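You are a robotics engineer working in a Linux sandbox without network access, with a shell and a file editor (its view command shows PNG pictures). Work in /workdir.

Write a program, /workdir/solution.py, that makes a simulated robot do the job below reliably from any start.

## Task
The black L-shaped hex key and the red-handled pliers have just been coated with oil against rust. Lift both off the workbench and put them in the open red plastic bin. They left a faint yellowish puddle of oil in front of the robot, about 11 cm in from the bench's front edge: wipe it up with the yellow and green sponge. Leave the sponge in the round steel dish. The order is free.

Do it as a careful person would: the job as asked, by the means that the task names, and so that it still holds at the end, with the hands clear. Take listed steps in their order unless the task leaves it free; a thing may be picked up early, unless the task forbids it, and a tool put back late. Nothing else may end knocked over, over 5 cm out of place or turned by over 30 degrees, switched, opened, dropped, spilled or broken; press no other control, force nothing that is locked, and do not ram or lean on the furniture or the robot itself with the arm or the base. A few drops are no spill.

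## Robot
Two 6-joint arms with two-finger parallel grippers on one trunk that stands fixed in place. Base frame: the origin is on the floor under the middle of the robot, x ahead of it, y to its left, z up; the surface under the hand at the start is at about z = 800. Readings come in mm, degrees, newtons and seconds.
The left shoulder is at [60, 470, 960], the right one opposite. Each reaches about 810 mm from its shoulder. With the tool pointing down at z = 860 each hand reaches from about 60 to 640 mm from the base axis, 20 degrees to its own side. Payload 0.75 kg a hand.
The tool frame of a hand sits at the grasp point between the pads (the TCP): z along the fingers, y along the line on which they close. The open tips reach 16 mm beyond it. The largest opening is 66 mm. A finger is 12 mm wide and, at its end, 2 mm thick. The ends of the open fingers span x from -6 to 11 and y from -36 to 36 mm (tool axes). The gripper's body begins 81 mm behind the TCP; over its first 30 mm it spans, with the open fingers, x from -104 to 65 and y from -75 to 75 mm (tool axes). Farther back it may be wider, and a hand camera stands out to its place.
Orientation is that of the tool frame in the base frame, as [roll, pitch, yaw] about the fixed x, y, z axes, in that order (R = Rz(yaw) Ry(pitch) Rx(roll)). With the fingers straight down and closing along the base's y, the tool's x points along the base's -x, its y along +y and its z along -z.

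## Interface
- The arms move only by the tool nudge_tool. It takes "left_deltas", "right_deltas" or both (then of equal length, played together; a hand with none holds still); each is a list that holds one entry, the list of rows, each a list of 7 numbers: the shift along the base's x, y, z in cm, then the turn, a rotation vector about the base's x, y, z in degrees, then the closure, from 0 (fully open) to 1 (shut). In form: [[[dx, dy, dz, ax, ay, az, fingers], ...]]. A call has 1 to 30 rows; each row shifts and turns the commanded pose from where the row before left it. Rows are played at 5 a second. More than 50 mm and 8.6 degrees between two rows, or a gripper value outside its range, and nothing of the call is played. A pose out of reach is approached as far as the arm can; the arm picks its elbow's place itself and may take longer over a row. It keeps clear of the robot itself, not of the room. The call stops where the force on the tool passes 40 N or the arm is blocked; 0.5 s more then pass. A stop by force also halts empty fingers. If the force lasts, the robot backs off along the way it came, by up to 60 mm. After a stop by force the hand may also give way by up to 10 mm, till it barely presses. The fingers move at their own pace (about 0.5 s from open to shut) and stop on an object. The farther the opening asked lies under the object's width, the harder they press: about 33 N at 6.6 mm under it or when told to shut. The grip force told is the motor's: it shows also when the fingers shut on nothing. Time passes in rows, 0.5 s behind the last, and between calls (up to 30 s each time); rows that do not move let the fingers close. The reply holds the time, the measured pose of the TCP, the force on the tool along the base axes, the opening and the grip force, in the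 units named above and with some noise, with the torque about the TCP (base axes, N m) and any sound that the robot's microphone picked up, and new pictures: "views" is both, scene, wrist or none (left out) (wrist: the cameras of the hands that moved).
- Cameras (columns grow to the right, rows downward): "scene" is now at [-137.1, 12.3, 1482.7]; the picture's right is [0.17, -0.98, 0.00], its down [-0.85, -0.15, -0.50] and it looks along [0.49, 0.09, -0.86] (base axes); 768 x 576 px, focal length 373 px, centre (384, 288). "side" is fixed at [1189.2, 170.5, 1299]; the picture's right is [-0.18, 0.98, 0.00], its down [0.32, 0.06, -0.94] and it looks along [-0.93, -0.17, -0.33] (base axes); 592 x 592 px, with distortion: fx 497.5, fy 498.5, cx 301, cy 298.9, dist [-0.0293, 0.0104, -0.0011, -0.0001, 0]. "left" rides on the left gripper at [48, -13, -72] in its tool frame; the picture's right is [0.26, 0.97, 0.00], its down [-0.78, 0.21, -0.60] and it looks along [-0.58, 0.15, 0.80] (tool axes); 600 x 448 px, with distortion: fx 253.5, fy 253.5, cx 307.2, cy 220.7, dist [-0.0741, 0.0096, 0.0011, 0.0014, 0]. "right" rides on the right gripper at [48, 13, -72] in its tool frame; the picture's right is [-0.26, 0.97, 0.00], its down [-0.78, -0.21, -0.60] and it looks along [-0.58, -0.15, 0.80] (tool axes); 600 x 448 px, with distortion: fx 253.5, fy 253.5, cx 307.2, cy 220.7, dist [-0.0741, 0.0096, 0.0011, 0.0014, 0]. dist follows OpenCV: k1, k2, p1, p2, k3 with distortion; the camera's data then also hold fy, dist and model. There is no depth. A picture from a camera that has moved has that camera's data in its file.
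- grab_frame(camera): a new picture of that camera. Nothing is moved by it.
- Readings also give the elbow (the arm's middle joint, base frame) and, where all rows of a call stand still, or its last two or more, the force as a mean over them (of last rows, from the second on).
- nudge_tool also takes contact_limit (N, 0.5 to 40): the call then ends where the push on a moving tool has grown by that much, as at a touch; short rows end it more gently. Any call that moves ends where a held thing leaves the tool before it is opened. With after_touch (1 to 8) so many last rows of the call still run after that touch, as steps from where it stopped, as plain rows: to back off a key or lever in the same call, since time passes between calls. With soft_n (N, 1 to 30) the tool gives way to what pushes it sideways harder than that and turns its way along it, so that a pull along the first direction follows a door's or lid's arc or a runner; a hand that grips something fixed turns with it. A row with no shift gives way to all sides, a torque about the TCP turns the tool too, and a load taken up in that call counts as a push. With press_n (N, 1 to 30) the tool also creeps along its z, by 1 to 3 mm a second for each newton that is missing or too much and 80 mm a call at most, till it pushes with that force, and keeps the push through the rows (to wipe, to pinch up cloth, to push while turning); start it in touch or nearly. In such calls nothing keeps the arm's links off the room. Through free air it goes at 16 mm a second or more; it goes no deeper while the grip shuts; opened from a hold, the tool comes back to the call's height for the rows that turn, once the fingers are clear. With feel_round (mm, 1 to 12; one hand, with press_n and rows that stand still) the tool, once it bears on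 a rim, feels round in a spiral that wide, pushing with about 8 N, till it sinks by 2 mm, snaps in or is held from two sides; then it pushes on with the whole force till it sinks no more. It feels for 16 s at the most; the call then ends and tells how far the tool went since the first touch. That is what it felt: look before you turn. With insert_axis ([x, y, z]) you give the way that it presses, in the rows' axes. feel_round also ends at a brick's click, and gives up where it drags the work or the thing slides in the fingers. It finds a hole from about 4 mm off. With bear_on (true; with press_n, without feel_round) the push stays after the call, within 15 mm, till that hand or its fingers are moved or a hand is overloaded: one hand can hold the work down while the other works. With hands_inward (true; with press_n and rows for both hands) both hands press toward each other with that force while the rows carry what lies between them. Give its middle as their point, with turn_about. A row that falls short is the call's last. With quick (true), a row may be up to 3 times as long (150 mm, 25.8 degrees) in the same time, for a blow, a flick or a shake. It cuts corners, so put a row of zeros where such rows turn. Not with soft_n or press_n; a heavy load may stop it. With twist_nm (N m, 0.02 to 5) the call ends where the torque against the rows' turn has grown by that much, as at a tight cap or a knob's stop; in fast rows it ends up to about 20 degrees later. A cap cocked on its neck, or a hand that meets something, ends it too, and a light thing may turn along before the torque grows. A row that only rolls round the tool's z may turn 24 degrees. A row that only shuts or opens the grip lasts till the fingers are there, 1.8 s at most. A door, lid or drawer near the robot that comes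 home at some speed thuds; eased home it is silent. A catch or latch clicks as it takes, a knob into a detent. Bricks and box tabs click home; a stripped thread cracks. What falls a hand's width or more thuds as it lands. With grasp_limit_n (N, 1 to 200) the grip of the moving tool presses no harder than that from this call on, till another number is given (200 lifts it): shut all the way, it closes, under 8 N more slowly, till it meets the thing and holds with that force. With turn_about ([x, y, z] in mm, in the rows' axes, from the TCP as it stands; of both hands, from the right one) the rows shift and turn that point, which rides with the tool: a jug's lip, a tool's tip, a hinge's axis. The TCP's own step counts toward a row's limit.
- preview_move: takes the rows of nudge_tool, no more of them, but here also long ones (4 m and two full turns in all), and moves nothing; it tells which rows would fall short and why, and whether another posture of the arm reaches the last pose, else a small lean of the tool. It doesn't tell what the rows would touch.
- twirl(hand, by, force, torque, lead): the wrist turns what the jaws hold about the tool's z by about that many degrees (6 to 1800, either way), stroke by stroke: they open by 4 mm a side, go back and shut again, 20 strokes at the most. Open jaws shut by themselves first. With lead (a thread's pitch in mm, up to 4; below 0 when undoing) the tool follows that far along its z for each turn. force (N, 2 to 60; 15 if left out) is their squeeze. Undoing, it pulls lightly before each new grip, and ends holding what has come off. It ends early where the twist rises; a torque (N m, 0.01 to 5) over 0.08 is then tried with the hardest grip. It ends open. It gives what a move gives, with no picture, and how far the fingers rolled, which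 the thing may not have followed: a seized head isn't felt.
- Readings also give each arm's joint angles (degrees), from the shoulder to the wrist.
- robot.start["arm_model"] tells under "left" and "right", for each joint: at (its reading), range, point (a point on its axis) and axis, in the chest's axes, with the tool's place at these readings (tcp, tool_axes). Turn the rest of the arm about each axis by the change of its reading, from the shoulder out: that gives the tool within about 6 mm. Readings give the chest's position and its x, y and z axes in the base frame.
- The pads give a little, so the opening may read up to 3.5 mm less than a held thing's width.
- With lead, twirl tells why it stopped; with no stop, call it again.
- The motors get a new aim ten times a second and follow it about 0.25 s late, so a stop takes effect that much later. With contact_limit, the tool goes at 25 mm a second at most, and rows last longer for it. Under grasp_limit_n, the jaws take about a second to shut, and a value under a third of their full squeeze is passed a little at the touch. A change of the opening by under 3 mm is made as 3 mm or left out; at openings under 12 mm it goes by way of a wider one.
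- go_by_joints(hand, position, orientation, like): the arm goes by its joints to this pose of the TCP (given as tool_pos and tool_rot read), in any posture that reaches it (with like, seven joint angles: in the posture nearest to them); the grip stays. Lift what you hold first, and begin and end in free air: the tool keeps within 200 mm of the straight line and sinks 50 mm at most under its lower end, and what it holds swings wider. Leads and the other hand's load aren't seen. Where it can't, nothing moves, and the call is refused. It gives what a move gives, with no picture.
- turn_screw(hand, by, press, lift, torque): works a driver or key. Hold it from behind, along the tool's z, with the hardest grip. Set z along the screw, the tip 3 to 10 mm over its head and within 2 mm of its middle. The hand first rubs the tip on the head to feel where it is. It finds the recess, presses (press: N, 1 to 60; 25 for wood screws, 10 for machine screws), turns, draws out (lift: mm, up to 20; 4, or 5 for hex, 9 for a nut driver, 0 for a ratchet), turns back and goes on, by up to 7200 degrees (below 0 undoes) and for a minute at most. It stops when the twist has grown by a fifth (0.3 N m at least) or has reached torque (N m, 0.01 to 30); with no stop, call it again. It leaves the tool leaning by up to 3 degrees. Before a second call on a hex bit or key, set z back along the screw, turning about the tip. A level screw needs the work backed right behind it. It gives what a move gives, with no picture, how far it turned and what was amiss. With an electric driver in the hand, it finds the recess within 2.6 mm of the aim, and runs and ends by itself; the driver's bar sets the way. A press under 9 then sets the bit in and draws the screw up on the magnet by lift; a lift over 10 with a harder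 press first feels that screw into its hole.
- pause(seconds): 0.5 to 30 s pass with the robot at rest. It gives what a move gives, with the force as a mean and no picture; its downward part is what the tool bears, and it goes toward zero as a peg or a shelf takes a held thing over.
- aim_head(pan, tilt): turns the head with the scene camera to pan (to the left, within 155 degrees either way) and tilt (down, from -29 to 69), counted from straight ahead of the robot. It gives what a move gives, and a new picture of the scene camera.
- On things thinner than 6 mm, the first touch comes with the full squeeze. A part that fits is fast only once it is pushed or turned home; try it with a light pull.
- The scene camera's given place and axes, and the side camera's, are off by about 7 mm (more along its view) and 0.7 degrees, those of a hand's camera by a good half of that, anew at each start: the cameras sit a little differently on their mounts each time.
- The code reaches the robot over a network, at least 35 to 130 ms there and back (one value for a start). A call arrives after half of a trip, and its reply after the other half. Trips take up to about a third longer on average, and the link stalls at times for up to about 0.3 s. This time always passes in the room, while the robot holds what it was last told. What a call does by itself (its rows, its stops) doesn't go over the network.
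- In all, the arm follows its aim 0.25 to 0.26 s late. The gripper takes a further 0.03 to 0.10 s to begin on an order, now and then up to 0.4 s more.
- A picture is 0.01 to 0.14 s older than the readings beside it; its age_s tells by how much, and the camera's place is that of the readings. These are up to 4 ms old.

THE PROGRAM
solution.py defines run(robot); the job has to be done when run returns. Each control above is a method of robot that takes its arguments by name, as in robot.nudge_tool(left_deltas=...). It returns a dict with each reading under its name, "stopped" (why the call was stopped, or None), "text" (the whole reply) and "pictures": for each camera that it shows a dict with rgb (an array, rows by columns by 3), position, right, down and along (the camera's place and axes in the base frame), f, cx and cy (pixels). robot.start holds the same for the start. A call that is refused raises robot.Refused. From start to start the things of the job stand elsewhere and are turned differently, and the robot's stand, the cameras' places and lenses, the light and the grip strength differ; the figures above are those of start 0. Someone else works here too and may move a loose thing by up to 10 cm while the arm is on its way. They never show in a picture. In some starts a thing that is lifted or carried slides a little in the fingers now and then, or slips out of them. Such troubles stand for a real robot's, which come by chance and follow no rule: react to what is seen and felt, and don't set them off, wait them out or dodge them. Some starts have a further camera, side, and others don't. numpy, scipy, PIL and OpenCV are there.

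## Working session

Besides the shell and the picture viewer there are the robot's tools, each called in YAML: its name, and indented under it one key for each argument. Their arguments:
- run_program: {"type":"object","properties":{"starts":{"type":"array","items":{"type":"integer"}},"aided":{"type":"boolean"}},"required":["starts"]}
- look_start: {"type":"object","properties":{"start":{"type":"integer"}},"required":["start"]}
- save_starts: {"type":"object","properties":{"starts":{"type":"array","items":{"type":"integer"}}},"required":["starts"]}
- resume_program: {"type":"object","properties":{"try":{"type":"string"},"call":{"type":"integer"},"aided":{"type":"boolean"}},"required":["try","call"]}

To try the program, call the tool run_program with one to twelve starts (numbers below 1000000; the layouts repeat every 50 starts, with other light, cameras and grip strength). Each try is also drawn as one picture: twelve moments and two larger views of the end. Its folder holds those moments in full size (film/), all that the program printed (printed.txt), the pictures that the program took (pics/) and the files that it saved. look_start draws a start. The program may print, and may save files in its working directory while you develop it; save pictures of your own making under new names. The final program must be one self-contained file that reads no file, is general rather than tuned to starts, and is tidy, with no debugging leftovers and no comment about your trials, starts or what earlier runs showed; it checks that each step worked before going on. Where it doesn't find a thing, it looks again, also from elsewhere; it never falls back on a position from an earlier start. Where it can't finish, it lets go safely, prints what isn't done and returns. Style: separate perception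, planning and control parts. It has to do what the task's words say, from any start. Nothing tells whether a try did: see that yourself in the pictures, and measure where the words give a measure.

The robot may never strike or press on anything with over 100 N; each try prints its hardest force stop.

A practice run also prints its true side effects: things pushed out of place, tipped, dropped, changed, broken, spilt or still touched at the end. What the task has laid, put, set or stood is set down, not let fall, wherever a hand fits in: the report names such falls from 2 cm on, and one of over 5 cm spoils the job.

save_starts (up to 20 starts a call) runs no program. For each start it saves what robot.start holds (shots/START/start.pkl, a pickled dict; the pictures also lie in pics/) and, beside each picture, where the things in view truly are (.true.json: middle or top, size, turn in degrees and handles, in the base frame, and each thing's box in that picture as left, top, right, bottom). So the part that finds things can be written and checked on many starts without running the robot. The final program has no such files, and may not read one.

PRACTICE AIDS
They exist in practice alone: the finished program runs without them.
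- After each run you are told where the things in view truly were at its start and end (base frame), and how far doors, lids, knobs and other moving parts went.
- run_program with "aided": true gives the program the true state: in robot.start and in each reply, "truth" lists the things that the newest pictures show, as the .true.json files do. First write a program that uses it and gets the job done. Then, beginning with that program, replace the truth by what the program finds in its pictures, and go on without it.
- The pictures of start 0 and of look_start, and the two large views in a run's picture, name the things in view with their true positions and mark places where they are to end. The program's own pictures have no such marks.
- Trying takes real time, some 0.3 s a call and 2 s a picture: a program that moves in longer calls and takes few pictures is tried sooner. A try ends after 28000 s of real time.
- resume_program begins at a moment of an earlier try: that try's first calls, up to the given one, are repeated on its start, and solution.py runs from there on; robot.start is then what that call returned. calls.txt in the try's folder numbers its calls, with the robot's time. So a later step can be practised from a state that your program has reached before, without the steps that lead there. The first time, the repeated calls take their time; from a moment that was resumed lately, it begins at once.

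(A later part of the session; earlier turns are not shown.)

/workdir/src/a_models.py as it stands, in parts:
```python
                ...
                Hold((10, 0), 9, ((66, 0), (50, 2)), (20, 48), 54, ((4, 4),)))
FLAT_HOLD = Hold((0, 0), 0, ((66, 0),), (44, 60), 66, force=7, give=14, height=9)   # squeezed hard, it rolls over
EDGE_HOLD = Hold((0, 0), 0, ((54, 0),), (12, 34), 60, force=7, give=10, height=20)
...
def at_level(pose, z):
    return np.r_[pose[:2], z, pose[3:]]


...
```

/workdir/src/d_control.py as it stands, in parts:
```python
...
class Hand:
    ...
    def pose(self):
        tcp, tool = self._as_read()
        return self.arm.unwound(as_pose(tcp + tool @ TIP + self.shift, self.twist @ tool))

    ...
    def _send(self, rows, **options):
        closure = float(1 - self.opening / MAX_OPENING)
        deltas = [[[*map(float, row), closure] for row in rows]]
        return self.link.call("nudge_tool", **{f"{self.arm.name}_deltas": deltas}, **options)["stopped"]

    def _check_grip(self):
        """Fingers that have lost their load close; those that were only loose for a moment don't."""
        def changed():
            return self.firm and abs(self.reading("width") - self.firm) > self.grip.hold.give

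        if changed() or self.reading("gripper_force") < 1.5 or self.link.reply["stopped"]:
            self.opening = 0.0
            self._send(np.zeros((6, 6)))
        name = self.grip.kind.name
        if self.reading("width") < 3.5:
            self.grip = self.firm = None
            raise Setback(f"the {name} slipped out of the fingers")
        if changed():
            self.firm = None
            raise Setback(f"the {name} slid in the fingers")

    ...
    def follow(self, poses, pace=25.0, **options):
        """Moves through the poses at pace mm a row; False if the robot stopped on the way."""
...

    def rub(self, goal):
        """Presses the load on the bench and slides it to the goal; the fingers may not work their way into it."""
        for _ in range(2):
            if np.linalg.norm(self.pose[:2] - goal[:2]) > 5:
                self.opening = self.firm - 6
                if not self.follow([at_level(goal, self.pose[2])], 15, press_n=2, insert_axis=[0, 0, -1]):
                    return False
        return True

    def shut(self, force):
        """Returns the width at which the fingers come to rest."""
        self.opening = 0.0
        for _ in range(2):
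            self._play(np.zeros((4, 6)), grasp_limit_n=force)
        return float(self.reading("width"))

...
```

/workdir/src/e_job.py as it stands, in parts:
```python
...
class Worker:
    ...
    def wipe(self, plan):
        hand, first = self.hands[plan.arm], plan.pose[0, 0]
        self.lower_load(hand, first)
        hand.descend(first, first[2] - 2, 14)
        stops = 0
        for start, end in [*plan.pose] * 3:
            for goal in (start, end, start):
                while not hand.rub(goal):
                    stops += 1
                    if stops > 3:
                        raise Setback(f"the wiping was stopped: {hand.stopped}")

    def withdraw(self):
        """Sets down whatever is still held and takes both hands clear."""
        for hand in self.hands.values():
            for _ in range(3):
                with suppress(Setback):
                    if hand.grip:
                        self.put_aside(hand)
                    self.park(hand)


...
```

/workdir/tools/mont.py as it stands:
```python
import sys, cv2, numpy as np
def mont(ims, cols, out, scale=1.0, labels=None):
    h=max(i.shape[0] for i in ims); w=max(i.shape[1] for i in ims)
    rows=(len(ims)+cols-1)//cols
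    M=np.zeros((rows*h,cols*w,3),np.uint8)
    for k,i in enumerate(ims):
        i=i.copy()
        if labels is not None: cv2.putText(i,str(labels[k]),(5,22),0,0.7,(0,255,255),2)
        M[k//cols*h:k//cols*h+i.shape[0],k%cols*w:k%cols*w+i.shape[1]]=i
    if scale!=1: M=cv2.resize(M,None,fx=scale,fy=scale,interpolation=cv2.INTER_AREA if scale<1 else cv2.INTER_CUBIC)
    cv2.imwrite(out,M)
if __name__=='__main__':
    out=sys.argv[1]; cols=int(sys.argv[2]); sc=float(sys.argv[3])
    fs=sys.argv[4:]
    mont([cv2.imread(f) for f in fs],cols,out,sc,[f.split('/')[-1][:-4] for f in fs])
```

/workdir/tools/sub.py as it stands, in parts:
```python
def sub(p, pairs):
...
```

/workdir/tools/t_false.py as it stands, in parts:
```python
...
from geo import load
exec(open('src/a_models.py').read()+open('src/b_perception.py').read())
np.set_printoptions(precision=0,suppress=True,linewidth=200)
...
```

```bash
cd /workdir; for r in 020_start3 020_start25 020_start24; do echo == $r; grep -E "press_n|^WIPE|oil left|puddle|dent |fills|RELEASE sp|limit_n': 7" runs/$r/log.txt | sed "s/{'press_n.*-1\]}/P/; s/{'grasp_limit_n': 7}/G7/" | cut -c1-150 | head -42; done
```

```text
== 020_start3
  puddle [ 391.2 -117.6] area 6348 strength 0.088
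  dent 1 #167
  fills hand False #173
  dent 0 #195
  dent 0 #198
    #199 t300 right 4 rows [0. 0. 0.] G7 -> w 50.4 g 4.9 F [-4.1, -2.7, 2.8]  
    #200 t301 right 4 rows [0. 0. 0.] G7 -> w 50.4 g 4.6 F [-4.1, -3.0, 3.5]  
WIPE right cost 5.2 [ 318. -110.  809.] [450.  16.  -0.] [[[318.0, -110.0], [476.0, -110.0]], [[318.0, -139.0], [476.0, -139.0]]]
    #225 t334 right 11 rows [157.5  -0.8   0. ] P -> w 43.9 g 5.8 F [16.4, 8.6, 2.5] STOP stopped in row 7 (right hand): the held thing left the tool;
    #227 t339 right 7 rows [93.2  0.1 -0. ] P -> w 43.8 g 4.3 F [-17.2, -9.8, 8.1]  
    #228 t340 right 1 rows [10.5 -8.1  0. ] P -> w 46.5 g 5.0 F [6.9, 3.9, 1.2] STOP stopped in row 1 (right hand): the held thing left the tool; the 
    #230 t342 right 1 rows [ 6.2 -6.6  0. ] P -> w 46.6 g 5.3 F [3.4, 5.7, 1.9]  
    #231 t343 right 1 rows [ 5.7 -5.6  0. ] P -> w 46.6 g 5.9 F [-10.6, -4.0, 1.2]  
    #232 t345 right 11 rows [-156.5   -0.4    0. ] P -> w 44.9 g 5.9 F [-16.6, -11.2, 1.5] STOP stopped in row 5 (right hand): the held thing left the
    #234 t349 right 10 rows [-136.1    6.     0. ] P -> w 44.3 g 3.7 F [17.2, 9.2, 4.6]  
    #235 t350 right 1 rows [-13.1   1.4   0. ] P -> w 44.4 g 4.3 F [15.6, 7.6, 2.0]  
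    #236 t351 right 2 rows [ -1.4 -29.2  -0. ] P -> w 45.1 g 6.5 F [10.7, 16.2, 2.8]  
    #237 t352 right 2 rows [12.  -9.4  0. ] P -> w 45.0 g 5.4 F [1.4, -0.8, 0.4] STOP stopped in row 2 (right hand): the held thing left the tool; the
WIPE right cost 5.2 [ 318. -110.  809.] [450.  16.  -0.] [[[318.0, -110.0], [476.0, -110.0]], [[318.0, -139.0], [476.0, -139.0]]]
    #261 t380 right 11 rows [157.5  -0.4   0. ] P -> w 44.5 g 4.3 F [-21.4, -11.5, 8.6]  
    #262 t381 right 1 rows [ 9.7 -4.2 -0. ] P -> w 44.7 g 4.9 F [-20.1, -9.2, 6.7]  
    #263 t382 right 11 rows [-157.6   -1.6    0. ] P -> w 44.9 g 6.0 F [-17.0, -11.0, 1.6] STOP stopped in row 4 (right hand): the held thing left the
    #265 t387 right 11 rows [-152.3    1.3    0. ] P -> w 44.4 g 4.0 F [15.5, 9.7, 2.5]  
    #266 t388 right 2 rows [-14.8   2.3   0. ] P -> w 44.3 g 3.3 F [17.1, 9.3, 2.9]  
    #267 t389 right 2 rows [ -1.3 -28.5   0. ] P -> w 45.1 g 7.1 F [10.3, 17.4, 2.2]  
    #268 t391 right 2 rows [ 11.4 -11.    0. ] P -> w 45.0 g 6.8 F [-2.4, -2.1, 0.9] STOP stopped in row 2 (right hand): the held thing left the tool;
    #270 t393 right 1 rows [ 6.1 -4.9  0. ] P -> w 45.0 g 6.3 F [0.1, 1.6, 1.5]  
    #271 t396 right 11 rows [161.2  -2.7   0. ] P -> w 45.2 g 7.0 F [-19.7, -9.2, 4.5]  
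    #272 t397 right 11 rows [-156.1   -2.3    0. ] P -> w 44.9 g 6.0 F [-16.0, -10.7, 1.3] STOP stopped in row 4 (right hand): the held thing left the
    #274 t402 right 11 rows [-150.7   -0.2    0. ] P -> w 44.3 g 3.8 F [16.4, 9.9, 1.6]  
    #275 t403 right 1 rows [-13.3   1.   -0. ] P -> w 44.4 g 4.0 F [16.4, 7.7, 3.7]  
    #276 t404 right 2 rows [-0.4 28.8  0. ] P -> w 44.9 g 5.7 F [-9.4, -14.9, 4.8]  
    #277 t405 right 1 rows [ 9.3  3.4 -0. ] P -> w 44.7 g 4.7 F [-10.6, -12.9, 7.6]  
    #278 t408 right 11 rows [162.8  -1.7   0. ] P -> w 45.4 g 6.2 F [-22.0, -12.5, 10.4]  
    #279 t408 right 1 rows [ 5.3 -8.1  0. ] P -> w 45.2 g 7.0 F [-10.0, -2.4, 4.9]  
    #280 t410 right 11 rows [-159.4   -2.8    0. ] P -> w 45.0 g 6.3 F [-16.4, -12.0, 1.1] STOP stopped in row 4 (right hand): the held thing left the
WIPE right cost 5.2 [ 318. -110.  809.] [450.  16.  -0.] [[[318.0, -110.0], [476.0, -110.0]], [[318.0, -139.0], [476.0, -139.0]]]
    #303 t438 right 11 rows [158.3  -1.1   0. ] P -> w 44.7 g 5.8 F [-19.5, -11.1, 6.3]  
    #304 t439 right 1 rows [ 7.7 -2.3 -0. ] P -> w 45.3 g 7.6 F [-20.9, -10.4, 7.0]  
    #305 t440 right 11 rows [-157.2   -1.8   -0. ] P -> w 45.0 g 6.6 F [-17.2, -11.8, 2.1] STOP stopped in row 4 (right hand): the held thing left the
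    #307 t445 right 11 rows [-151.9    1.3    0. ] P -> w 44.3 g 3.6 F [16.9, 11.2, 1.4]  
    #308 t446 right 1 rows [-13.1   1.6  -0. ] P -> w 44.5 g 4.7 F [17.0, 7.8, 4.5]  
== 020_start25
  puddle [433.8 -50.5] area 5964 strength 0.090
  dent 0 #255
  dent 0 #258
    #259 t332 right 4 rows [0. 0. 0.] G7 -> w 48.6 g 5.3 F [-3.1, -2.8, 3.7]  
    #260 t333 right 4 rows [0. 0. 0.] G7 -> w 48.6 g 5.2 F [-2.6, -2.5, 4.3]  
WIPE right cost 0.1 [382.4   0.6 809. ] [405.   11.3 -11.3] [[[382.0, 1.0], [493.0, -110.0]], [[402.0, 20.0], [512.0, -90.0]], [[363.0, -19.0], [473.0
    #284 t358 right 11 rows [ 108.3 -110.5    0. ] P -> w 43.0 g 5.9 F [-3.3, -6.8, 0.7] STOP stopped in row 6 (right hand): the held thing left the t
    #286 t362 right 9 rows [ 89.4 -88.6   0. ] P -> w 44.4 g 6.0 F [-15.8, -11.0, 3.4]  
    #287 t363 right 1 rows [  8.4 -10.    0. ] P -> w 44.4 g 6.2 F [-16.7, -9.8, 5.2]  
    #288 t366 right 11 rows [-110.8  109.2    0. ] P -> w 43.8 g 3.4 F [-6.5, -19.9, 9.0]  
    #289 t367 right 2 rows [-17.4  14.8  -0. ] P -> w 44.4 g 6.4 F [-6.0, -16.0, 7.0]  
    #290 t368 right 2 rows [23.5 16.9  0. ] P -> w 44.4 g 6.4 F [-16.1, -23.5, 10.8]  
    #291 t368 right 1 rows [12.9 -5.9 -0. ] P -> w 44.4 g 6.0 F [-15.6, -17.4, 4.6]  
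    #292 t371 right 11 rows [ 113.3 -115.2    0. ] P -> w 44.4 g 6.1 F [-14.5, -8.2, 3.7]  
    #293 t374 right 11 rows [-110.4  107.8    0. ] P -> w 43.8 g 3.8 F [-8.3, -20.7, 5.1]  
    #294 t375 right 2 rows [-20.3  16.8   0. ] P -> w 44.1 g 4.7 F [-2.4, -13.7, 7.7]  
    #295 t376 right 4 rows [-38.3 -41.6   0. ] P -> w 44.4 g 5.9 F [13.7, 18.8, 4.4]  
    #296 t377 right 1 rows [  2.6 -10.8   0. ] P -> w 44.4 g 6.0 F [11.3, 20.8, 5.6]  
    #297 t380 right 11 rows [ 116.9 -115.     0. ] P -> w 44.4 g 6.1 F [-14.0, -6.9, 4.0]  
    #298 t381 right 1 rows [ 8.8  3.3 -0. ] P -> w 44.4 g 6.1 F [-17.8, -10.9, 9.7]  
    #299 t383 right 11 rows [-108.8  113.5   -0. ] P -> w 44.1 g 5.5 F [-6.8, -18.4, 7.1]  
    #300 t384 right 2 rows [-14.    8.3   0. ] P -> w 44.4 g 6.1 F [-4.3, -14.0, 4.9]  
    #301 t385 right 2 rows [19.6 18.3 -0. ] P -> w 44.4 g 6.2 F [-15.2, -22.0, 14.6]  
    #302 t386 right 1 rows [11.  -3.4 -0. ] P -> w 44.8 g 6.6 F [-16.5, -18.0, 10.5]  
    #303 t389 right 11 rows [ 117.2 -114.8   -0. ] P -> w 44.4 g 6.0 F [-16.8, -11.0, 3.0]  
    #304 t390 right 1 rows [-6.4 -0.6  0. ] P -> w 44.4 g 6.5 F [6.6, 7.4, 3.6]  
    #305 t392 right 11 rows [-116.3  110.2    0. ] P -> w 44.4 g 5.6 F [-8.8, -17.5, 4.1]  
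    #306 t393 right 1 rows [-3.   8.2 -0. ] P -> w 44.1 g 5.3 F [-9.6, -19.7, 8.9]  
    #307 t394 right 2 rows [18.3 23.1 -0. ] P -> w 44.4 g 6.5 F [-16.3, -22.4, 8.1]  
    #308 t395 right 1 rows [ 7.5 -5.9  0. ] P -> w 44.4 g 5.8 F [-10.8, -13.4, 5.3]  
    #309 t398 right 11 rows [ 114.  -115.8    0. ] P -> w 44.4 g 5.7 F [-18.0, -13.2, 2.6]  
    #310 t400 right 11 rows [-111.1  111.2   -0. ] P -> w 44.1 g 4.6 F [-9.3, -21.7, 7.4]  
    #311 t401 right 2 rows [-15.4  10.3   0. ] P -> w 44.4 g 6.8 F [-8.3, -20.1, 5.3]  
    #312 t402 right 4 rows [-38.7 -41.3   0. ] P -> w 44.4 g 5.8 F [15.0, 18.1, 6.1]  
    #313 t403 right 1 rows [ 0.7 -9.5  0. ] P -> w 44.4 g 6.6 F [10.2, 17.1, 3.8]  
    #314 t406 right 11 rows [ 114.5 -114.7    0. ] P -> w 44.4 g 5.8 F [-12.2, -5.9, 3.2]  
    #315 t407 right 1 rows [11.   1.1 -0. ] P -> w 44.4 g 5.6 F [-16.9, -10.4, 9.6]  
    #316 t410 right 11 rows [-109.1  113.4   -0. ] P -> w 44.4 g 5.7 F [-7.5, -18.9, 6.8]  
    #317 t410 right 2 rows [-13.3   8.7   0. ] P -> w 44.1 g 4.4 F [-4.6, -18.4, 6.3]  
    #318 t411 right 2 rows [16.4 20.9  0. ] P -> w 44.4 g 5.5 F [-14.2, -24.9, 13.7]  
    #319 t412 right 1 rows [10.3 -2.7 -0. ] P -> w 44.4 g 6.1 F [-13.6, -17.3, 6.6]  
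    #320 t415 right 11 rows [ 116.8 -116.    -0. ] P -> w 44.4 g 5.5 F [-13.1, -7.4, 2.8]  
== 020_start24
  puddle [ 552.7 -141.5] area 5288 strength 0.086
  dent 1 #236
  fills hand False #242
  dent 0 #265
  dent 0 #268
    #269 t357 right 4 rows [0. 0. 0.] G7 -> w 52.6 g 3.6 F [-4.8, -2.0, 3.6]  
    #270 t359 right 4 rows [0. 0. 0.] G7 -> w 52.6 g 4.0 F [-4.5, -2.3, 4.2]  
WIPE right cost 6.2 [ 550.  -110.9  809. ] [180.  -0.  -8.] [[[550.0, -111.0], [550.0, -181.0]], [[571.0, -158.0], [571.0, -189.0]], [[529.0, -88.0], 
    #296 t392 right 5 rows [ -0.7 -70.3   0. ] P -> w 50.6 g 6.1 F [15.0, 17.5, 7.4]  
    #297 t393 right 2 rows [  4.6 -16.    0. ] P -> w 50.6 g 6.4 F [8.8, 14.6, 6.4]  
    #298 t394 right 5 rows [ 1.7 66.5  0. ] P -> w 50.1 g 4.9 F [-17.7, -17.3, 6.5]  
    #299 t396 right 3 rows [-10.7  28.3  -0. ] P -> w 50.2 g 4.8 F [-17.0, -19.9, 7.9]  
    #300 t397 right 4 rows [ 18.7 -45.1   0. ] P -> w 46.2 g 5.6 F [-13.3, -10.3, -1.0] STOP stopped in row 4 (right hand): the held thing left the to
    #302 t400 right 3 rows [ 18.4 -36.3   0. ] P -> w 46.2 g 5.3 F [10.2, 11.4, 4.7]  
    #303 t401 right 1 rows [  4.3 -11.6  -0. ] P -> w 46.1 g 4.4 F [15.4, 18.9, 6.0]  
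    #304 t402 right 3 rows [  3.1 -38.7   0. ] P -> w 46.2 g 4.9 F [15.0, 16.6, 6.7]  
    #305 t404 right 3 rows [-1.9 30.1  0. ] P -> w 46.4 g 5.8 F [-19.9, -14.8, 6.5]  
    #306 t405 right 2 rows [-9.5 24.9  0.1] P -> w 46.4 g 6.1 F [-17.9, -16.5, 5.4]  
    #307 t406 right 6 rows [-45.5  72.3   0. ] P -> w 46.6 g 6.6 F [-13.7, -19.2, 7.1]  
    #308 t408 right 7 rows [ -3.5 -92.7   0. ] P -> w 45.4 g 2.8 F [13.0, 18.9, 8.0]  
    #309 t410 right 3 rows [ 14.4 -27.5  -0.1] P -> w 46.6 g 6.7 F [7.8, 14.4, 7.4]  
    #310 t412 right 7 rows [ 3.6 92.2 -0.1] P -> w 46.1 g 4.4 F [-17.9, -20.0, 7.8]  
    #311 t413 right 3 rows [-14.7  28.1   0.1] P -> w 46.6 g 6.3 F [-14.4, -20.4, 6.8]  
    #312 t414 right 2 rows [ 18.2 -23.    0. ] P -> w 46.1 g 4.2 F [-3.8, 4.6, 11.6]  
    #313 t415 right 2 rows [ 17.5 -22.   -0.1] P -> w 46.4 g 6.2 F [-4.7, 1.1, 6.7]  
    #314 t417 right 5 rows [ -2.2 -67.1  -0. ] P -> w 45.8 g 3.6 F [14.0, 19.6, 8.0]  
    #315 t418 right 1 rows [-0.3 -8.6  0. ] P -> w 46.1 g 5.0 F [15.0, 17.7, 6.2]  
    #316 t419 right 5 rows [-0.5 70.3  0. ] P -> w 45.9 g 4.5 F [-17.0, -18.5, 6.3]  
    #317 t421 right 3 rows [-12.7  28.6   0.1] P -> w 46.6 g 6.1 F [-16.2, -19.5, 5.6]  
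    #318 t422 right 4 rows [ 19.3 -47.7   0. ] P -> w 45.4 g 1.9 F [14.9, 21.1, 6.6]  
    #319 t423 right 3 rows [ 19.4 -32.7  -0.1] P -> w 46.7 g 6.7 F [3.9, 9.6, 7.1]  
    #320 t425 right 2 rows [ -3.8 -25.   -0. ] P -> w 46.7 g 6.4 F [12.7, 14.3, 8.6]  
    #321 t426 right 3 rows [-2.7 33.3  0. ] P -> w 46.2 g 5.0 F [-18.7, -15.4, 6.7]  
    #322 t427 right 2 rows [-7.4 21.   0. ] P -> w 46.4 g 6.0 F [-17.9, -16.6, 5.1]  
    #323 t429 right 6 rows [-44.1  71.5   0. ] P -> w 46.6 g 6.4 F [-11.8, -17.1, 7.7]  
    #324 t430 right 1 rows [-5.2  0.8  0. ] P -> w 46.2 g 5.8 F [23.6, 12.6, 10.1]  
    #325 t432 right 7 rows [ -4.7 -92.1   0. ] P -> w 45.4 g 3.1 F [13.4, 19.0, 8.2]  
    #326 t433 right 3 rows [ 20.1 -26.4  -0.1] P -> w 46.4 g 5.9 F [-9.7, -1.7, 4.2]  
    #327 t436 right 7 rows [ -1.2 101.2  -0. ] P -> w 46.4 g 5.8 F [-17.0, -18.0, 6.1]  
    #328 t437 right 2 rows [-10.3  16.6   0. ] P -> w 46.6 g 6.3 F [-10.3, -16.0, 6.5]  
    #329 t438 right 2 rows [ 16.  -19.2   0.1] P -> w 46.1 g 5.0 F [-17.9, -11.0, 7.8]  
    #330 t439 right 2 rows [ 18.  -21.6  -0.1] P -> w 46.4 g 5.9 F [-21.3, -12.4, 5.2]  
```

```bash
cd /workdir && n=$(grep -n "met something" runs/020_start25/log.txt | head -1 | cut -d: -f1); sed -n "$((n-26)),$((n+6))p" runs/020_start25/log.txt | cut -c1-170; grep -E "oil left|RELEASE|fills" runs/020_start*/log.txt
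```

```text
    #121 t162 right 2 rows [ -0.1   0.6 -15. ]  -> w 48.3 g 31.0 F [10.1, 14.0, -0.9]  
      goal [380.   33.  868.8] [90. 24. -0.] err [0.2 0.1 8.9] [ 0.2  0.7 -0.6]
    #122 t162 right 2 rows [  0.    0.1 -14.9]  -> w 48.3 g 30.9 F [-2.0, -1.6, 2.6]  
      goal [380.   33.  862.6] [90. 24. -0.] err [ 0.   2.3 15.2] [ 0.4  1.5 -0.7]
    #123 t163 right 2 rows [  0.2  -1.9 -14.9]  -> w 48.3 g 31.2 F [-4.4, -6.1, 0.2]  
      goal [380.   33.  862.8] [90. 24. -0.] err [ 0.6 -1.3  1.4] [-0.3 -0.  -0.5]
    #124 t164 right 2 rows [-0.5  1.3 -8. ]  -> w 48.3 g 31.1 F [-11.7, -14.5, 1.2]  
      goal [380.   33.  856.2] [90. 24. -0.] err [-2.3 -1.6 -4.6] [ 0.1 -0.6  0.7]
    #125 t165 right 2 rows [ 2.1  1.4 -8. ]  -> w 48.3 g 31.5 F [-1.6, -2.2, 3.0]  
      goal [380.   33.  843.5] [90. 24. -0.] err [1.9 2.5 4.2] [-0.1  0.3 -0.4]
    #126 t166 right 2 rows [-1.8 -2.4 -8. ]  -> w 48.3 g 31.0 F [-2.6, -1.9, 2.1]  
      goal [380.   33.  839.7] [90. 24. -0.] err [-1.1  0.3 -0.2] [0.4 0.1 0.3]
    #127 t167 right 2 rows [ 1.1 -0.3 -8. ]  -> w 48.3 g 31.2 F [0.9, 1.1, 3.3]  
      goal [380.   33.  831.5] [90. 24. -0.] err [0.  0.8 1.9] [0.1 0.2 0. ]
    #128 t168 right 2 rows [ 0.  -0.8 -4.4]  -> w 48.3 g 31.2 F [2.7, 3.6, 4.1]  
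      goal [380.  33. 829.] [90. 24. -0.] err [ 0.  -0.4  1.1] [ 0.   0.1 -0.1]
  track bin(429.0,279.3,324.1,1 m0.94 v1.00) -> bin(428.5,279.0,324.1,1 m0.93 v1.00)
  track sponge0(405.5,-287.6,149.4,1 m0.85 v1.00) -> sponge0(405.1,-288.6,148.4,1 m0.82 v0.53)
  track dish(571.0,-286.9,-0.0,1 m0.67 v1.00) -> dish(571.0,-286.9,-0.0,1 m0.67 v1.00)
  survey #129 moved=False 
    #130 t171 right 2 rows [  0.    0.4 -15. ]  -> w 48.3 g 31.1 F [2.1, 2.8, 6.6]  
      goal [380.   33.  815.1] [90. 24. -0.] err [1.4 0.4 1.8] [-0.2  0.2 -0.4]
    #131 t172 right 2 rows [-1.3 -0.4 -8. ]  -> w 48.3 g 30.7 F [2.1, 0.8, 12.1]  
      goal [380.   33.  808.9] [90. 24. -0.] err [2.4 1.9 8. ] [-0.2  0.7 -0.6]
    #132 t173 right 1 rows [0.  0.  6.2]  -> w 48.3 g 31.9 F [3.3, 2.5, 7.1]  
      goal [382.4  34.9 823.1] [89.8 24.7 -0.6] err [ 0.1  0.  -6.1] [0. 0. 0.]
!! Looking again: the right hand met something on its way down.
PUT right pliers cost 0.1 [400.  13. 802.] [90. 24. -0.]
    #133 t174 right 2 rows [ 0.  0. 12.]  -> w 48.3 g 31.0 F [-3.2, -3.6, -0.4]  
      goal [382.5  34.9 829. ] [89.8 24.7 -0.6] err [ -3.   -3.2 -11.8] [ 0.  -1.   0.8]
    #134 t175 right 2 rows [ 2.8  2.9 11.9]  -> w 48.3 g 30.8 F [-4.6, -6.2, -4.0]  
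      goal [382.5  34.9 829.3] [89.8 24.7 -0.6] err [ -3.8  -5.  -11.5] [-0.4 -1.7  1.2]
    #135 t176 right 2 rows [ 3.4  4.5 11.9]  -> w 48.3 g 31.0 F [1.3, 2.8, -7.6]  
runs/020_start24/log.txt:  RELEASE hex key z 820.2 load low 794 high 828
runs/020_start24/log.txt:  RELEASE pliers z 803.4 load low 803 high 820
runs/020_start24/log.txt:  RELEASE pliers z 834.2 load low 801 high 888
runs/020_start24/log.txt:  fills hand False #242
runs/020_start24/log.txt:  RELEASE sponge from z 821.1
runs/020_start24/log.txt:  fills hand False #383
runs/020_start24/log.txt:  oil left 0 mm2; film max 0.010 mean -0.002 of 0.086
runs/020_start25/log.txt:  RELEASE hex key z 815.5 load low 793 high 833
runs/020_start25/log.txt:  RELEASE pliers z 816.6 load low 814 high 832
runs/020_start25/log.txt:  RELEASE pliers z 841.5 load low 809 high 895
runs/020_start25/log.txt:  RELEASE sponge from z 822.3
runs/020_start25/log.txt:  fills hand False #368
runs/020_start25/log.txt:  oil left 0 mm2; film max 0.011 mean 0.001 of 0.090
runs/020_start3/log.txt:  RELEASE hex key z 845.5 load low 809 high 880
runs/020_start3/log.txt:  RELEASE pliers z 852.1 load low 804 high 903
runs/020_start3/log.txt:  fills hand False #173
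runs/020_start3/log.txt:  RELEASE sponge from z 821.9
runs/020_start3/log.txt:  fills hand False #835
```

```bash
cd /workdir && python3 - <<'E'
import sys; sys.path.insert(0,'tools')
from sub import sub
sub('src/a_models.py',[('(44, 60), 66, force=7, give=14','(45, 60), 66, force=7, give=19')])
sub('src/d_control.py',[('''            self.opening = 0.0
            self._send(np.zeros((6, 6)))
''','''            self._send(np.zeros((6, 6)))
'''),
(('    def rub(','    def shut('),'''    def rub(self, goal):
        """Presses the load on the bench and slides it to the goal; returns how often the robot stopped.

        Friction leaves the first stroke short, so a second one makes up the rest."""
        stops = 0
        for _ in range(2):
            if np.linalg.norm(self.pose[:2] - goal[:2]) > 6:
                stops += not self.follow([at_level(goal, self.pose[2])], 15, press_n=2, insert_axis=[0, 0, -1])
        return stops

''')])
sub('src/e_job.py',[(('''        stops = 0
''','    def withdraw('),'''        stops = 0
        for start, end in [*plan.pose] * 3:
            for goal in (start, end, start):
                if stops < 6:
                    stops += hand.rub(goal)

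''')])
E
./build.sh z_dev
```

```text
(no output)
```

run_program:
  starts: [3,2,12,0,5]

```text
start 3: the program ran to its end; ended at 378 s after 266 calls; force stops 0; side effects: hex key was let fall 3 cm into its place; picture: runs/021_start3/film.png
truly, at the start (base frame, mm): hex key middle [547.0, -36.0, 805.0], turned 121.0 degrees; parts bin middle [372.0, 80.0, 862.0], turned 1.0 degrees; pliers middle [451.0, -138.0, 808.0], turned 0.0 degrees; sponge middle [400.0, -342.0, 816.0]; steel parts dish middle [540.0, -300.0, 821.0], turned -90.0 degrees; right washer wheel middle [686.0, 386.0, 953.0], turned to 0.0 degrees (shut 0.0, open 360.0); hose coupler middle [743.0, 646.0, 1169.0], turned -135.0 degrees; new pump inlet nut middle [661.0, -157.0, 937.0], turned to -0.0 degrees (shut 0.0, open 360.0); dipstick middle [818.0, 436.0, 1101.0], turned -124.0 degrees; oil filler neck middle [830.0, 439.0, 1090.0], slid to -0.0 (shut 0.0, open 0.0); fuel tank middle [820.0, 528.0, 1192.0], slid to -0.0 (shut 0.0, open 0.0); pump bolt middle [646.0, 688.0, 806.0], turned -138.0 degrees
truly, at the end (base frame, mm): hex key middle [367.0, 63.0, 809.0], turned 2.0 degrees; parts bin middle [372.0, 81.0, 862.0], turned 1.0 degrees; pliers middle [368.0, 76.0, 819.0], turned -88.0 degrees; sponge middle [544.0, -300.0, 830.0]; steel parts dish middle [540.0, -300.0, 821.0], turned -90.0 degrees; right washer wheel middle [686.0, 386.0, 953.0], turned to 0.0 degrees (shut 0.0, open 360.0)
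truly, parts that move: right washer wheel turns from 0 (shut) to 360 (open) degrees: 0 at the start, 0 to 0 on the way, 0 at the end; new pump inlet nut turns from 0 (shut) to 360 (open) degrees: -0 at the start, -0 to -0 on the way, -0 at the end; oil filler neck slides from 0 (shut) to 0 (open) mm: -0 at the start, -0 to -0 on the way, -0 at the end; fuel tank slides from 0 (shut) to 0 (open) mm: -0 at the start, -0 to -0 on the way, -0 at the end; new pump soap barb slides from 0 (shut) to 0 (open) mm: 0 at the start, 0 to 0 on the way, 0 at the end
[#266] Done.

start 2: the program ran to its end; ended at 611 s after 427 calls; force stops 0; side effects: pliers was let fall 2 cm into its place; picture: runs/021_start2/film.png
truly, at the start (base frame, mm): hex key middle [522.0, 24.0, 805.0], turned -90.0 degrees; parts bin middle [342.0, 278.0, 862.0], turned -19.0 degrees; pliers middle [424.0, -84.0, 808.0], turned 86.0 degrees; sponge middle [362.0, -264.0, 816.0]; steel parts dish middle [551.0, -304.0, 821.0], turned 179.0 degrees; new pump inlet nut middle [611.0, -107.0, 937.0], turned to -0.0 degrees (shut 0.0, open 360.0)
truly, at the end (base frame, mm): hex key middle [334.0, 293.0, 809.0], turned 101.0 degrees; parts bin middle [342.0, 278.0, 862.0], turned -18.0 degrees; pliers middle [356.0, 295.0, 819.0], turned 71.0 degrees; sponge middle [555.0, -313.0, 830.0]; steel parts dish middle [551.0, -304.0, 821.0], turned 179.0 degrees; right washer wheel middle [635.0, 437.0, 953.0], turned to 0.0 degrees (shut 0.0, open 360.0)
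truly, parts that move: new pump inlet nut turns from 0 (shut) to 360 (open) degrees: -0 at the start, -0 to -0 on the way, -0 at the end; right washer wheel turns from 0 (shut) to 360 (open) degrees: 0 at the start, 0 to 0 on the way, 0 at the end; new pump soap barb slides from 0 (shut) to 0 (open) mm: 0 at the start, 0 to 0 on the way, 0 at the end
[#87] Looking again: the pliers lies elsewhere.
[#128] Looking again: the pliers slid in the fingers.
[#253] Looking again: a finger landed on the sponge.
[#427] Done.

start 12: the program ran to its end; ended at 459 s after 357 calls; force stops 0; side effects: none; picture: runs/021_start12/film.png
truly, at the start (base frame, mm): hex key middle [509.0, 100.0, 805.0], turned 64.0 degrees; parts bin middle [300.0, 151.0, 862.0], turned 6.0 degrees; pliers middle [406.0, -78.0, 808.0], turned -173.0 degrees; sponge middle [345.0, -206.0, 816.0]; steel parts dish middle [490.0, -250.0, 821.0], turned -90.0 degrees; new pump inlet nut middle [611.0, -107.0, 937.0], turned to -0.0 degrees (shut 0.0, open 360.0)
truly, at the end (base frame, mm): hex key middle [289.0, 166.0, 809.0], turned 125.0 degrees; parts bin middle [300.0, 151.0, 862.0], turned 6.0 degrees; pliers middle [287.0, 167.0, 817.0], turned -85.0 degrees; sponge middle [489.0, -252.0, 830.0]; steel parts dish middle [490.0, -250.0, 821.0], turned -90.0 degrees; right washer wheel middle [635.0, 437.0, 953.0], turned to 0.0 degrees (shut 0.0, open 360.0)
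truly, parts that move: new pump inlet nut turns from 0 (shut) to 360 (open) degrees: -0 at the start, -0 to -0 on the way, -0 at the end; right washer wheel turns from 0 (shut) to 360 (open) degrees: 0 at the start, 0 to 0 on the way, 0 at the end; new pump soap barb slides from 0 (shut) to 0 (open) mm: 0 at the start, 0 to 0 on the way, 0 at the end
[#357] Done.

start 0: the program ran to its end; ended at 802 s after 519 calls; force stops 0; side effects: sponge was laid on the spill, not wiped over it; picture: runs/021_start0/film.png
truly, at the start (base frame, mm): hex key middle [459.0, 33.0, 805.0], turned -124.0 degrees; parts bin middle [370.0, 309.0, 862.0], turned 174.0 degrees; pliers middle [401.0, -88.0, 808.0], turned 0.0 degrees; sponge middle [264.0, -176.0, 816.0]; steel parts dish middle [490.0, -250.0, 821.0], turned -90.0 degrees; new pump inlet nut middle [611.0, -107.0, 937.0], turned to -0.0 degrees (shut 0.0, open 360.0)
truly, at the end (base frame, mm): hex key middle [378.0, 271.0, 809.0], turned -67.0 degrees; parts bin middle [369.0, 310.0, 862.0], turned 174.0 degrees; pliers middle [365.0, 296.0, 820.0], turned -92.0 degrees; sponge middle [494.0, -248.0, 847.0]; steel parts dish middle [490.0, -250.0, 821.0], turned -90.0 degrees; right washer wheel middle [635.0, 437.0, 953.0], turned to 0.0 degrees (shut 0.0, open 360.0)
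truly, parts that move: new pump inlet nut turns from 0 (shut) to 360 (open) degrees: -0 at the start, -0 to -0 on the way, -0 at the end; right washer wheel turns from 0 (shut) to 360 (open) degrees: 0 at the start, 0 to 0 on the way, 0 at the end; new pump soap barb slides from 0 (shut) to 0 (open) mm: 0 at the start, 0 to 0 on the way, 0 at the end; oil filler neck slides from 0 (shut) to 0 (open) mm: -0 at the start, -0 to -0 on the way, -0 at the end
[#229] Looking again: a finger landed on the sponge.
[#259] Looking again: a finger landed on the sponge.
[#288] Looking again: a finger landed on the sponge.
[#317] Looking again: a finger landed on the sponge.
[#346] Looking again: a finger landed on the sponge.
[#350] Looking again: something on the bench has moved.
[#352] Looking again: something on the bench has moved.
[#354] Looking again: something on the bench has moved.
[#356] Looking again: something on the bench has moved.
[#394] Looking again: the fingers missed the sponge.
[#397] Looking again: something on the bench has moved.
[#425] Looking again: something on the bench has moved.
[#429] Looking again: something on the bench has moved.
[#519] Not done: the oil wiped up.

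start 5: the program ran to its end; ended at 436 s after 302 calls; force stops 7, the hardest at 40 N; side effects: hex key was let fall 3 cm into its place; picture: runs/021_start5/film.png
truly, at the start (base frame, mm): hex key middle [511.0, 56.0, 805.0], turned 7.0 degrees; parts bin middle [332.0, 294.0, 862.0], turned -74.0 degrees; pliers middle [401.0, -88.0, 808.0], turned 0.0 degrees; sponge middle [344.0, -291.0, 816.0]; steel parts dish middle [490.0, -250.0, 821.0], turned -90.0 degrees; new pump inlet nut middle [611.0, -107.0, 937.0], turned to -0.0 degrees (shut 0.0, open 360.0); socket middle [615.0, 58.0, 813.0], turned -75.0 degrees; socket middle [619.0, 94.0, 813.0], turned -95.0 degrees; socket middle [619.0, 22.0, 813.0], turned -55.0 degrees; socket middle [615.0, 130.0, 813.0], turned -115.0 degrees
truly, at the end (base frame, mm): hex key middle [384.0, 319.0, 809.0], turned 47.0 degrees; parts bin middle [332.0, 295.0, 862.0], turned -74.0 degrees; pliers middle [352.0, 309.0, 819.0], turned -160.0 degrees; sponge middle [496.0, -260.0, 830.0]; steel parts dish middle [490.0, -250.0, 821.0], turned -90.0 degrees; right washer wheel middle [635.0, 437.0, 953.0], turned to 0.0 degrees (shut 0.0, open 360.0)
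truly, parts that move: new pump inlet nut turns from 0 (shut) to 360 (open) degrees: -0 at the start, -0 to -0 on the way, -0 at the end; right washer wheel turns from 0 (shut) to 360 (open) degrees: 0 at the start, 0 to 0 on the way, 0 at the end; new pump soap barb slides from 0 (shut) to 0 (open) mm: 0 at the start, 0 to 0 on the way, 0 at the end; oil filler neck slides from 0 (shut) to 0 (open) mm: -0 at the start, -0 to -0 on the way, -0 at the end
[#116] Looking again: the left arm was stopped: stopped in row 3 (left hand): the force on the tool passed its limit at 40 N (the readings are from after the stop); the commanded pose is now the measured one.
[#118] Looking again: the left arm was stopped: stopped in row 3 (left hand): the force on the tool passed its limit at 40 N (the readings are from after the stop); the commanded pose is now the measured one.
[#120] Looking again: the left arm was stopped: stopped in row 3 (left hand): the force on the tool passed its limit at 40 N (the readings are from after the stop); the commanded pose is now the measured one.
[#122] Looking again: the left arm was stopped: stopped in row 4 (left hand): the force on the tool passed its limit at 40 N (the readings are from after the stop); the commanded pose is now the measured one.
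[#124] Looking again: the left arm was stopped: stopped in row 4 (left hand): the force on the tool passed its limit at 40 N (the readings are from after the stop); the commanded pose is now the measured one.
[#126] Looking again: the left arm was stopped: stopped in row 4 (left hand): the force on the tool passed its limit at 40 N (the readings are from after the stop); the commanded pose is now the measured one.
[#302] Done.
```

```bash
cd /workdir && grep -E "^TAKE.*spon|^TOPP|^PUT.*sponge|^WIPE|oil left|puddle|dent |fills|RELEASE sp|^!!|limit_n': 7|moved=True" runs/021_start0/log.txt | sed "s/{'grasp_limit_n': 7}/G7/" | cut -c1-230; n=$(grep -n "dent " runs/021_start0/log.txt | head -1 | cut -d: -f1); sed -n "$((n-42)),$((n+1))p" runs/021_start0/log.txt | cut -c1-170
```

```text
  survey #4 moved=True bin(378.0,308.9,83.3,1 m0.91 v1.00) sponge0(267.2,-179.1,161.2,1 m0.86 v1.00) dish(494.7,-256.7,-2.1,1 m0.73 v1.00) pliers(424.8,-83.3,-0.5,1 m0.75 v1.00) hex key(431.3,72.1,325.5,-1 m0.85 v1.00)
  puddle [338.7 -61.9] area 6972 strength 0.102
TAKE right sponge at (0, 0) turn 180 lean 0 roll 0 open 66 cost 0.7 [ 267.2 -179.1  809. ] [341.2   0.    0. ]
  dent 1 #223
  fills hand False #229
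!! Looking again: a finger landed on the sponge.
TAKE right sponge at (0, 0) turn 180 lean 0 roll 0 open 66 cost 0.7 [ 265.2 -177.8  809. ] [341.8   0.    0. ]
  dent 1 #253
  fills hand False #259
!! Looking again: a finger landed on the sponge.
TAKE right sponge at (0, 0) turn 180 lean 0 roll 0 open 66 cost 0.7 [ 265.5 -180.   809. ] [344.3   0.    0. ]
  dent -1 #282
  fills hand False #288
!! Looking again: a finger landed on the sponge.
TAKE right sponge at (0, 0) turn 180 lean 0 roll 0 open 66 cost 0.7 [ 265.3 -184.8  809. ] [348.3   0.    0. ]
  dent 1 #311
  fills hand False #317
!! Looking again: a finger landed on the sponge.
TAKE right sponge at (0, 0) turn 180 lean 0 roll 0 open 66 cost 0.7 [ 264.7 -184.4  809. ] [348.8   0.    0. ]
  dent -1 #340
  fills hand False #346
!! Looking again: a finger landed on the sponge.
TAKE right sponge at (0, 0) turn 180 lean 0 roll 0 open 66 cost 0.7 [ 264.1 -188.   809. ] [352.   0.   0.]
  survey #350 moved=True bin(378.0,308.9,83.3,1 m0.91 v1.00) sponge0(312.2,-204.4,172.0,1 m0.57 v0.58) dish(494.7,-256.7,-2.1,1 m0.73 v1.00)
!! Looking again: something on the bench has moved.
TAKE right sponge at (0, 0) turn 180 lean 0 roll 0 open 66 cost 0.7 [ 312.2 -204.4  809. ] [352.   0.   0.]
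  survey #352 moved=True bin(378.0,308.9,83.3,1 m0.91 v1.00) sponge0(360.1,-227.6,172.0,1 m0.63 v0.60) dish(494.7,-256.7,-2.1,1 m0.73 v1.00)
!! Looking again: something on the bench has moved.
TAKE right sponge at (0, 0) turn 180 lean 0 roll 0 open 66 cost 0.7 [ 360.1 -227.6  809. ] [352.   0.   0.]
  survey #354 moved=True bin(378.0,308.9,83.3,1 m0.91 v1.00) sponge0(414.4,-251.7,172.0,1 m0.61 v0.70) dish(494.7,-256.7,-2.1,1 m0.73 v1.00)
!! Looking again: something on the bench has moved.
TAKE right sponge at (12, 0) turn 180 lean -16 roll 0 open 66 cost 2.9 [ 402.5 -250.1  809. ] [352.   -2.2 -15.8]
  survey #356 moved=True bin(378.0,308.9,83.3,1 m0.91 v1.00) sponge0(394.1,-231.5,171.4,1 m0.61 v0.95) dish(494.7,-256.7,-2.1,1 m0.73 v1.00)
!! Looking again: something on the bench has moved.
TAKE right sponge at (0, 0) turn 180 lean 0 roll 0 open 66 cost 1.2 [ 394.1 -231.5  809. ] [351.4   0.    0. ]
  dent 0 #379
  dent 0 #382
    #383 t601 right 4 rows [0. 0. 0.] G7 -> w 24.3 g 3.8 F [-5.0, -3.0, 3.5]  
    #384 t602 right 4 rows [0. 0. 0.] G7 -> w 24.3 g 4.9 F [-5.0, -3.2, 3.9]  
  RELEASE sponge from z 804.8
  fills hand False #394
!! Looking again: the fingers missed the sponge.
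TAKE right sponge at (0, 0) turn 180 lean 0 roll 0 open 66 cost 1.2 [ 385.1 -228.   809. ] [354.8   0.    0. ]
  survey #397 moved=True bin(378.0,308.9,83.3,1 m0.91 v1.00) sponge2(356.0,-229.2,-7.7,1 m0.55 v1.00) dish(494.7,-256.7,-2.1,1 m0.73 v1.00)
!! Looking again: something on the bench has moved.
TOPPLE right sponge at (0, 0) turn 0 lean 0 roll 0 open 54 cost 0.5 [ 348.6 -283.7  820. ] [-7.7  0.   0. ]
  survey #423 moved=True bin(378.0,308.9,83.3,1 m0.91 v1.00) sponge2(434.9,-545.0,44.2,1 m0.44 v0.88) dish(494.7,-256.7,-2.1,1 m0.73 v1.00)
TOPPLE right sponge at (12, 0) turn 0 lean 24 roll 0 open 54 cost 4.3 [ 405.1 -497.2  820. ] [ 44.2 -16.7  17.2]
  survey #425 moved=True bin(378.0,308.9,83.3,1 m0.91 v1.00) sponge2(480.2,-593.3,44.6,1 m0.62 v0.80) dish(494.7,-256.7,-2.1,1 m0.73 v1.00)
!! Looking again: something on the bench has moved.
TAKE right sponge at (12, 0) turn 180 lean -24 roll 0 open 54 cost 8.2 [ 488.8 -584.9  820. ] [224.6 -16.9  17.1]
  survey #429 moved=True bin(378.0,308.9,83.3,1 m0.91 v1.00) sponge2(430.9,-548.1,34.8,1 m0.76 v1.00) dish(494.7,-256.7,-2.1,1 m0.73 v1.00)
!! Looking again: something on the bench has moved.
TOPPLE right sponge at (12, 0) turn 0 lean 32 roll 0 open 54 cost 5.7 [ 409.4 -496.1  820. ] [ 34.8 -18.2  26.3]
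  survey #460 moved=True bin(378.0,308.9,83.3,1 m0.91 v1.00) sponge2(412.5,-526.3,53.7,1 m0.79 v1.00) dish(494.7,-256.7,-2.1,1 m0.73 v1.00)
TAKE right sponge at (0, 0) turn 180 lean -16 roll 0 open 54 cost 4.5 [ 412.5 -526.3  820. ] [233.7 -12.9   9.5]
    #481 t757 right 4 rows [0. 0. 0.] G7 -> w 25.0 g 4.9 F [3.9, 0.4, 4.8]  
    #482 t758 right 4 rows [0. 0. 0.] G7 -> w 25.0 g 4.4 F [3.6, -0.5, 4.2]  
PUT right sponge cost 0.0 [ 494.7 -256.7  834. ] [390.    8.  -13.9]
  RELEASE sponge from z 832.1
  fills hand False #515
!! Not done: the oil wiped up.
TAKE right sponge at (0, 0) turn 180 lean 0 roll 0 open 66 cost 0.7 [ 267.2 -179.1  809. ] [341.2   0.    0. ]
    #205 t299 right 9 rows [   2.1  197.8 -190.9]  -> w 65.9 g 0.1 F [-6.5, -10.7, -0.7]  
      goal [ 267.2 -179.1  909. ] [-18.8   0.    0. ] err [-2.6 -5.7  1.3] [ 0.1 -1.1  0.1]
  track bin(378.0,308.9,83.3,1 m0.91 v1.00) -> bin(376.8,310.4,83.3,1 m0.88 v1.00)
  track sponge0(267.2,-179.1,161.2,1 m0.86 v1.00) -> sponge0(267.0,-179.1,161.3,1 m0.86 v0.93)
  track dish(494.7,-256.7,-2.1,1 m0.73 v1.00) -> dish(494.7,-256.7,-2.1,1 m0.73 v1.00)
  survey #206 moved=False 
    #207 t301 right 1 rows [0. 0. 0.] {'views': 'wrist'} -> w 65.9 g 0.0 F [-6.0, -10.0, -1.0]  
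  look right ok=True shift [0.8 1.2 3.1] twist [ 1.6 -1.1 -2.9] pose [ 264.9 -184.9  906.9] [-18.8  -0.8  -1.2] offs [array([-1.9, -2.3, -2.4])]
  track sponge0(267.2,-179.1,161.2,1 m0.86 v1.00) -> sponge0(266.2,-178.7,161.7,1 m0.93 v1.00)
    #208 t303 right 3 rows [ 1.7  6.  -8.1]  -> w 65.9 g 0.0 F [-8.4, -10.4, -1.3]  
      goal [ 266.2 -178.7  898.9] [-18.3   0.    0. ] err [-1.2  0.6 -0.4] [-0.4  0.  -0.3]
    #209 t304 right 2 rows [ 1.3 -0.6 -8. ]  -> w 65.9 g 0.0 F [-3.9, -2.9, 3.8]  
      goal [ 266.2 -178.7  890.5] [-18.3   0.    0. ] err [1.1 1.3 1.5] [0.2 0.1 0.1]
    #210 t305 right 2 rows [-1.1 -1.3 -8. ]  -> w 65.9 g 0.2 F [2.0, 2.2, 6.8]  
      goal [ 266.2 -178.7  884. ] [-18.3   0.    0. ] err [1.9 2.  2.3] [-0.2  0.6 -0.3]
    #211 t306 right 2 rows [-1.8 -1.9 -8. ]  -> w 65.9 g 0.0 F [1.8, 0.7, 5.9]  
      goal [ 266.2 -178.7  878.3] [-18.3   0.    0. ] err [ 0.3 -0.  -0.2] [-0.3  0.  -0.1]
    #212 t307 right 1 rows [0. 0. 0.] {'views': 'wrist'} -> w 65.9 g 0.0 F [0.1, -0.6, 5.2]  
  look right ok=True shift [0.7 2.  3.3] twist [ 1.5 -1.1 -3. ] pose [ 266.3 -177.9  877.9] [-18.3  -0.   -0. ] offs [array([-2. , -2.2, -2.1])]
  track sponge0(266.2,-178.7,161.7,1 m0.93 v1.00) -> sponge0(265.6,-178.0,161.6,1 m0.93 v1.00)
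    #213 t308 right 2 rows [-0.7 -0.1 -8. ]  -> w 65.9 g 0.0 F [1.7, 2.0, 6.1]  
      goal [ 265.6 -178.   869.9] [-18.4   0.    0. ] err [1.  0.1 1.1] [ 0.  -0.1  0. ]
    #214 t309 right 2 rows [-1.  -0.1 -8. ]  -> w 65.9 g 0.1 F [2.0, 2.2, 6.3]  
      goal [ 265.6 -178.   863. ] [-18.4   0.    0. ] err [ 0.1 -0.4  0.3] [ 0. -0. -0.]
    #215 t310 right 2 rows [-0.1  0.4 -8. ]  -> w 65.9 g 0.1 F [2.3, 1.7, 5.8]  
      goal [ 265.6 -178.   855.3] [-18.4   0.    0. ] err [-0.9 -0.2 -0.3] [ 0.2 -0.1  0. ]
    #216 t311 right 2 rows [ 0.9  0.2 -8. ]  -> w 65.9 g 0.1 F [2.3, 2.4, 6.3]  
      goal [ 265.6 -178.   847. ] [-18.4   0.    0. ] err [ 0.1  0.9 -0.7] [-0.1  0.2  0. ]
    #217 t312 right 1 rows [0. 0. 0.] {'views': 'wrist'} -> w 65.9 g 0.1 F [1.3, 2.2, 5.8]  
  look right ok=True shift [0.5 2.3 3.2] twist [ 1.6 -1.  -2.8] pose [ 265.3 -177.1  845.8] [-18.3   0.3   0.1] offs [array([-2. , -2.2, -2.1])]
  track sponge0(265.6,-178.0,161.6,1 m0.93 v1.00) -> sponge0(265.2,-177.8,161.8,1 m0.93 v1.00)
    #218 t314 right 2 rows [-0.6 -1.8 -8. ]  -> w 65.9 g 0.1 F [0.1, 2.1, 6.0]  
      goal [ 264.8 -179.   837.8] [-18.2   0.    0. ] err [-0.2  0.3  0.5] [-0.2  0.3  0.1]
    #219 t314 right 2 rows [ 0.1 -0.2 -8. ]  -> w 65.9 g 0.1 F [2.4, 1.9, 5.7]  
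      goal [ 264.8 -179.   830.3] [-18.2   0.    0. ] err [ 0.  -0.3 -0.1] [-0.2  0.2 -0.2]
    #220 t316 right 2 rows [ 0.   0.4 -6.2]  -> w 65.9 g 0.2 F [-1.8, -3.2, 4.6]  
      goal [ 264.8 -179.   824. ] [-18.2   0.    0. ] err [-0.6 -1.3 -1. ] [ 0.  -0.6  0.2]
    #221 t317 right 4 rows [0. 0. 0.] {'grasp_limit_n': 200.0} -> w 58.6 g 1.7 F [2.2, 0.9, 6.6]  
    #222 t318 right 4 rows [0. 0. 0.] {'grasp_limit_n': 200.0} -> w 65.6 g 0.1 F [-2.2, -3.5, 1.6]  
    #223 t319 right 1 rows [0. 0. 0.] {'views': 'wrist'} -> w 65.6 g 0.0 F [-3.5, -3.1, 2.8]  
  look right ok=True shift [1.2 3.2 1.4] twist [ 1.1 -1.2 -3.2] pose [ 264.6 -179.8  819.6] [-18.3  -1.1   0.1] offs [array([-2. , -2.2, -2.1])]
  dent 1 #223
    #224 t320 right 2 rows [ 0.  0. 12.]  -> w 65.6 g 0.2 F [-0.7, -2.4, -9.3]  
```

```bash
cd /workdir && f=$(grep -E "dent " runs/021_start0/log.txt | sed 's/.*#//' | xargs -I{} printf "runs/021_start0/pics/%03d_right.png " {}); python3 tools/mont.py view/m.png 4 0.75 $f; echo $f
```

```text
runs/021_start0/pics/223_right.png runs/021_start0/pics/253_right.png runs/021_start0/pics/282_right.png runs/021_start0/pics/311_right.png runs/021_start0/pics/340_right.png runs/021_start0/pics/379_right.png runs/021_start0/pics/382_right.png[ WARN:0@0.008] global loadsave.cpp:275 findDecoder imread_('runs/021_start0/pics/223_right.png'): can't open/read file: check file path/integrity
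[ WARN:0@0.008] global loadsave.cpp:275 findDecoder imread_('runs/021_start0/pics/253_right.png'): can't open/read file: check file path/integrity
[ WARN:0@0.008] global loadsave.cpp:275 findDecoder imread_('runs/021_start0/pics/282_right.png'): can't open/read file: check file path/integrity
[ WARN:0@0.017] global loadsave.cpp:275 findDecoder imread_('runs/021_start0/pics/340_right.png'): can't open/read file: check file path/integrity
[ WARN:0@0.024] global loadsave.cpp:275 findDecoder imread_('runs/021_start0/pics/382_right.png'): can't open/read file: check file path/integrity
Traceback (most recent call last):
  File "/workdir/tools/mont.py", line 15, in <module>
    mont([cv2.imread(f) for f in fs],cols,out,sc,[f.split('/')[-1][:-4] for f in fs])
    ~~~~^^^^^^^^^^^^^^^^^^^^^^^^^^^^^^^^^^^^^^^^^^^^^^^^^^^^^^^^^^^^^^^^^^^^^^^^^^^^^
  File "/workdir/tools/mont.py", line 3, in mont
    h=max(i.shape[0] for i in ims); w=max(i.shape[1] for i in ims)
  File "/workdir/tools/mont.py", line 3, in <genexpr>
    h=max(i.shape[0] for i in ims); w=max(i.shape[1] for i in ims)
          ^^^^^^^
AttributeError: 'NoneType' object has no attribute 'shape'
```

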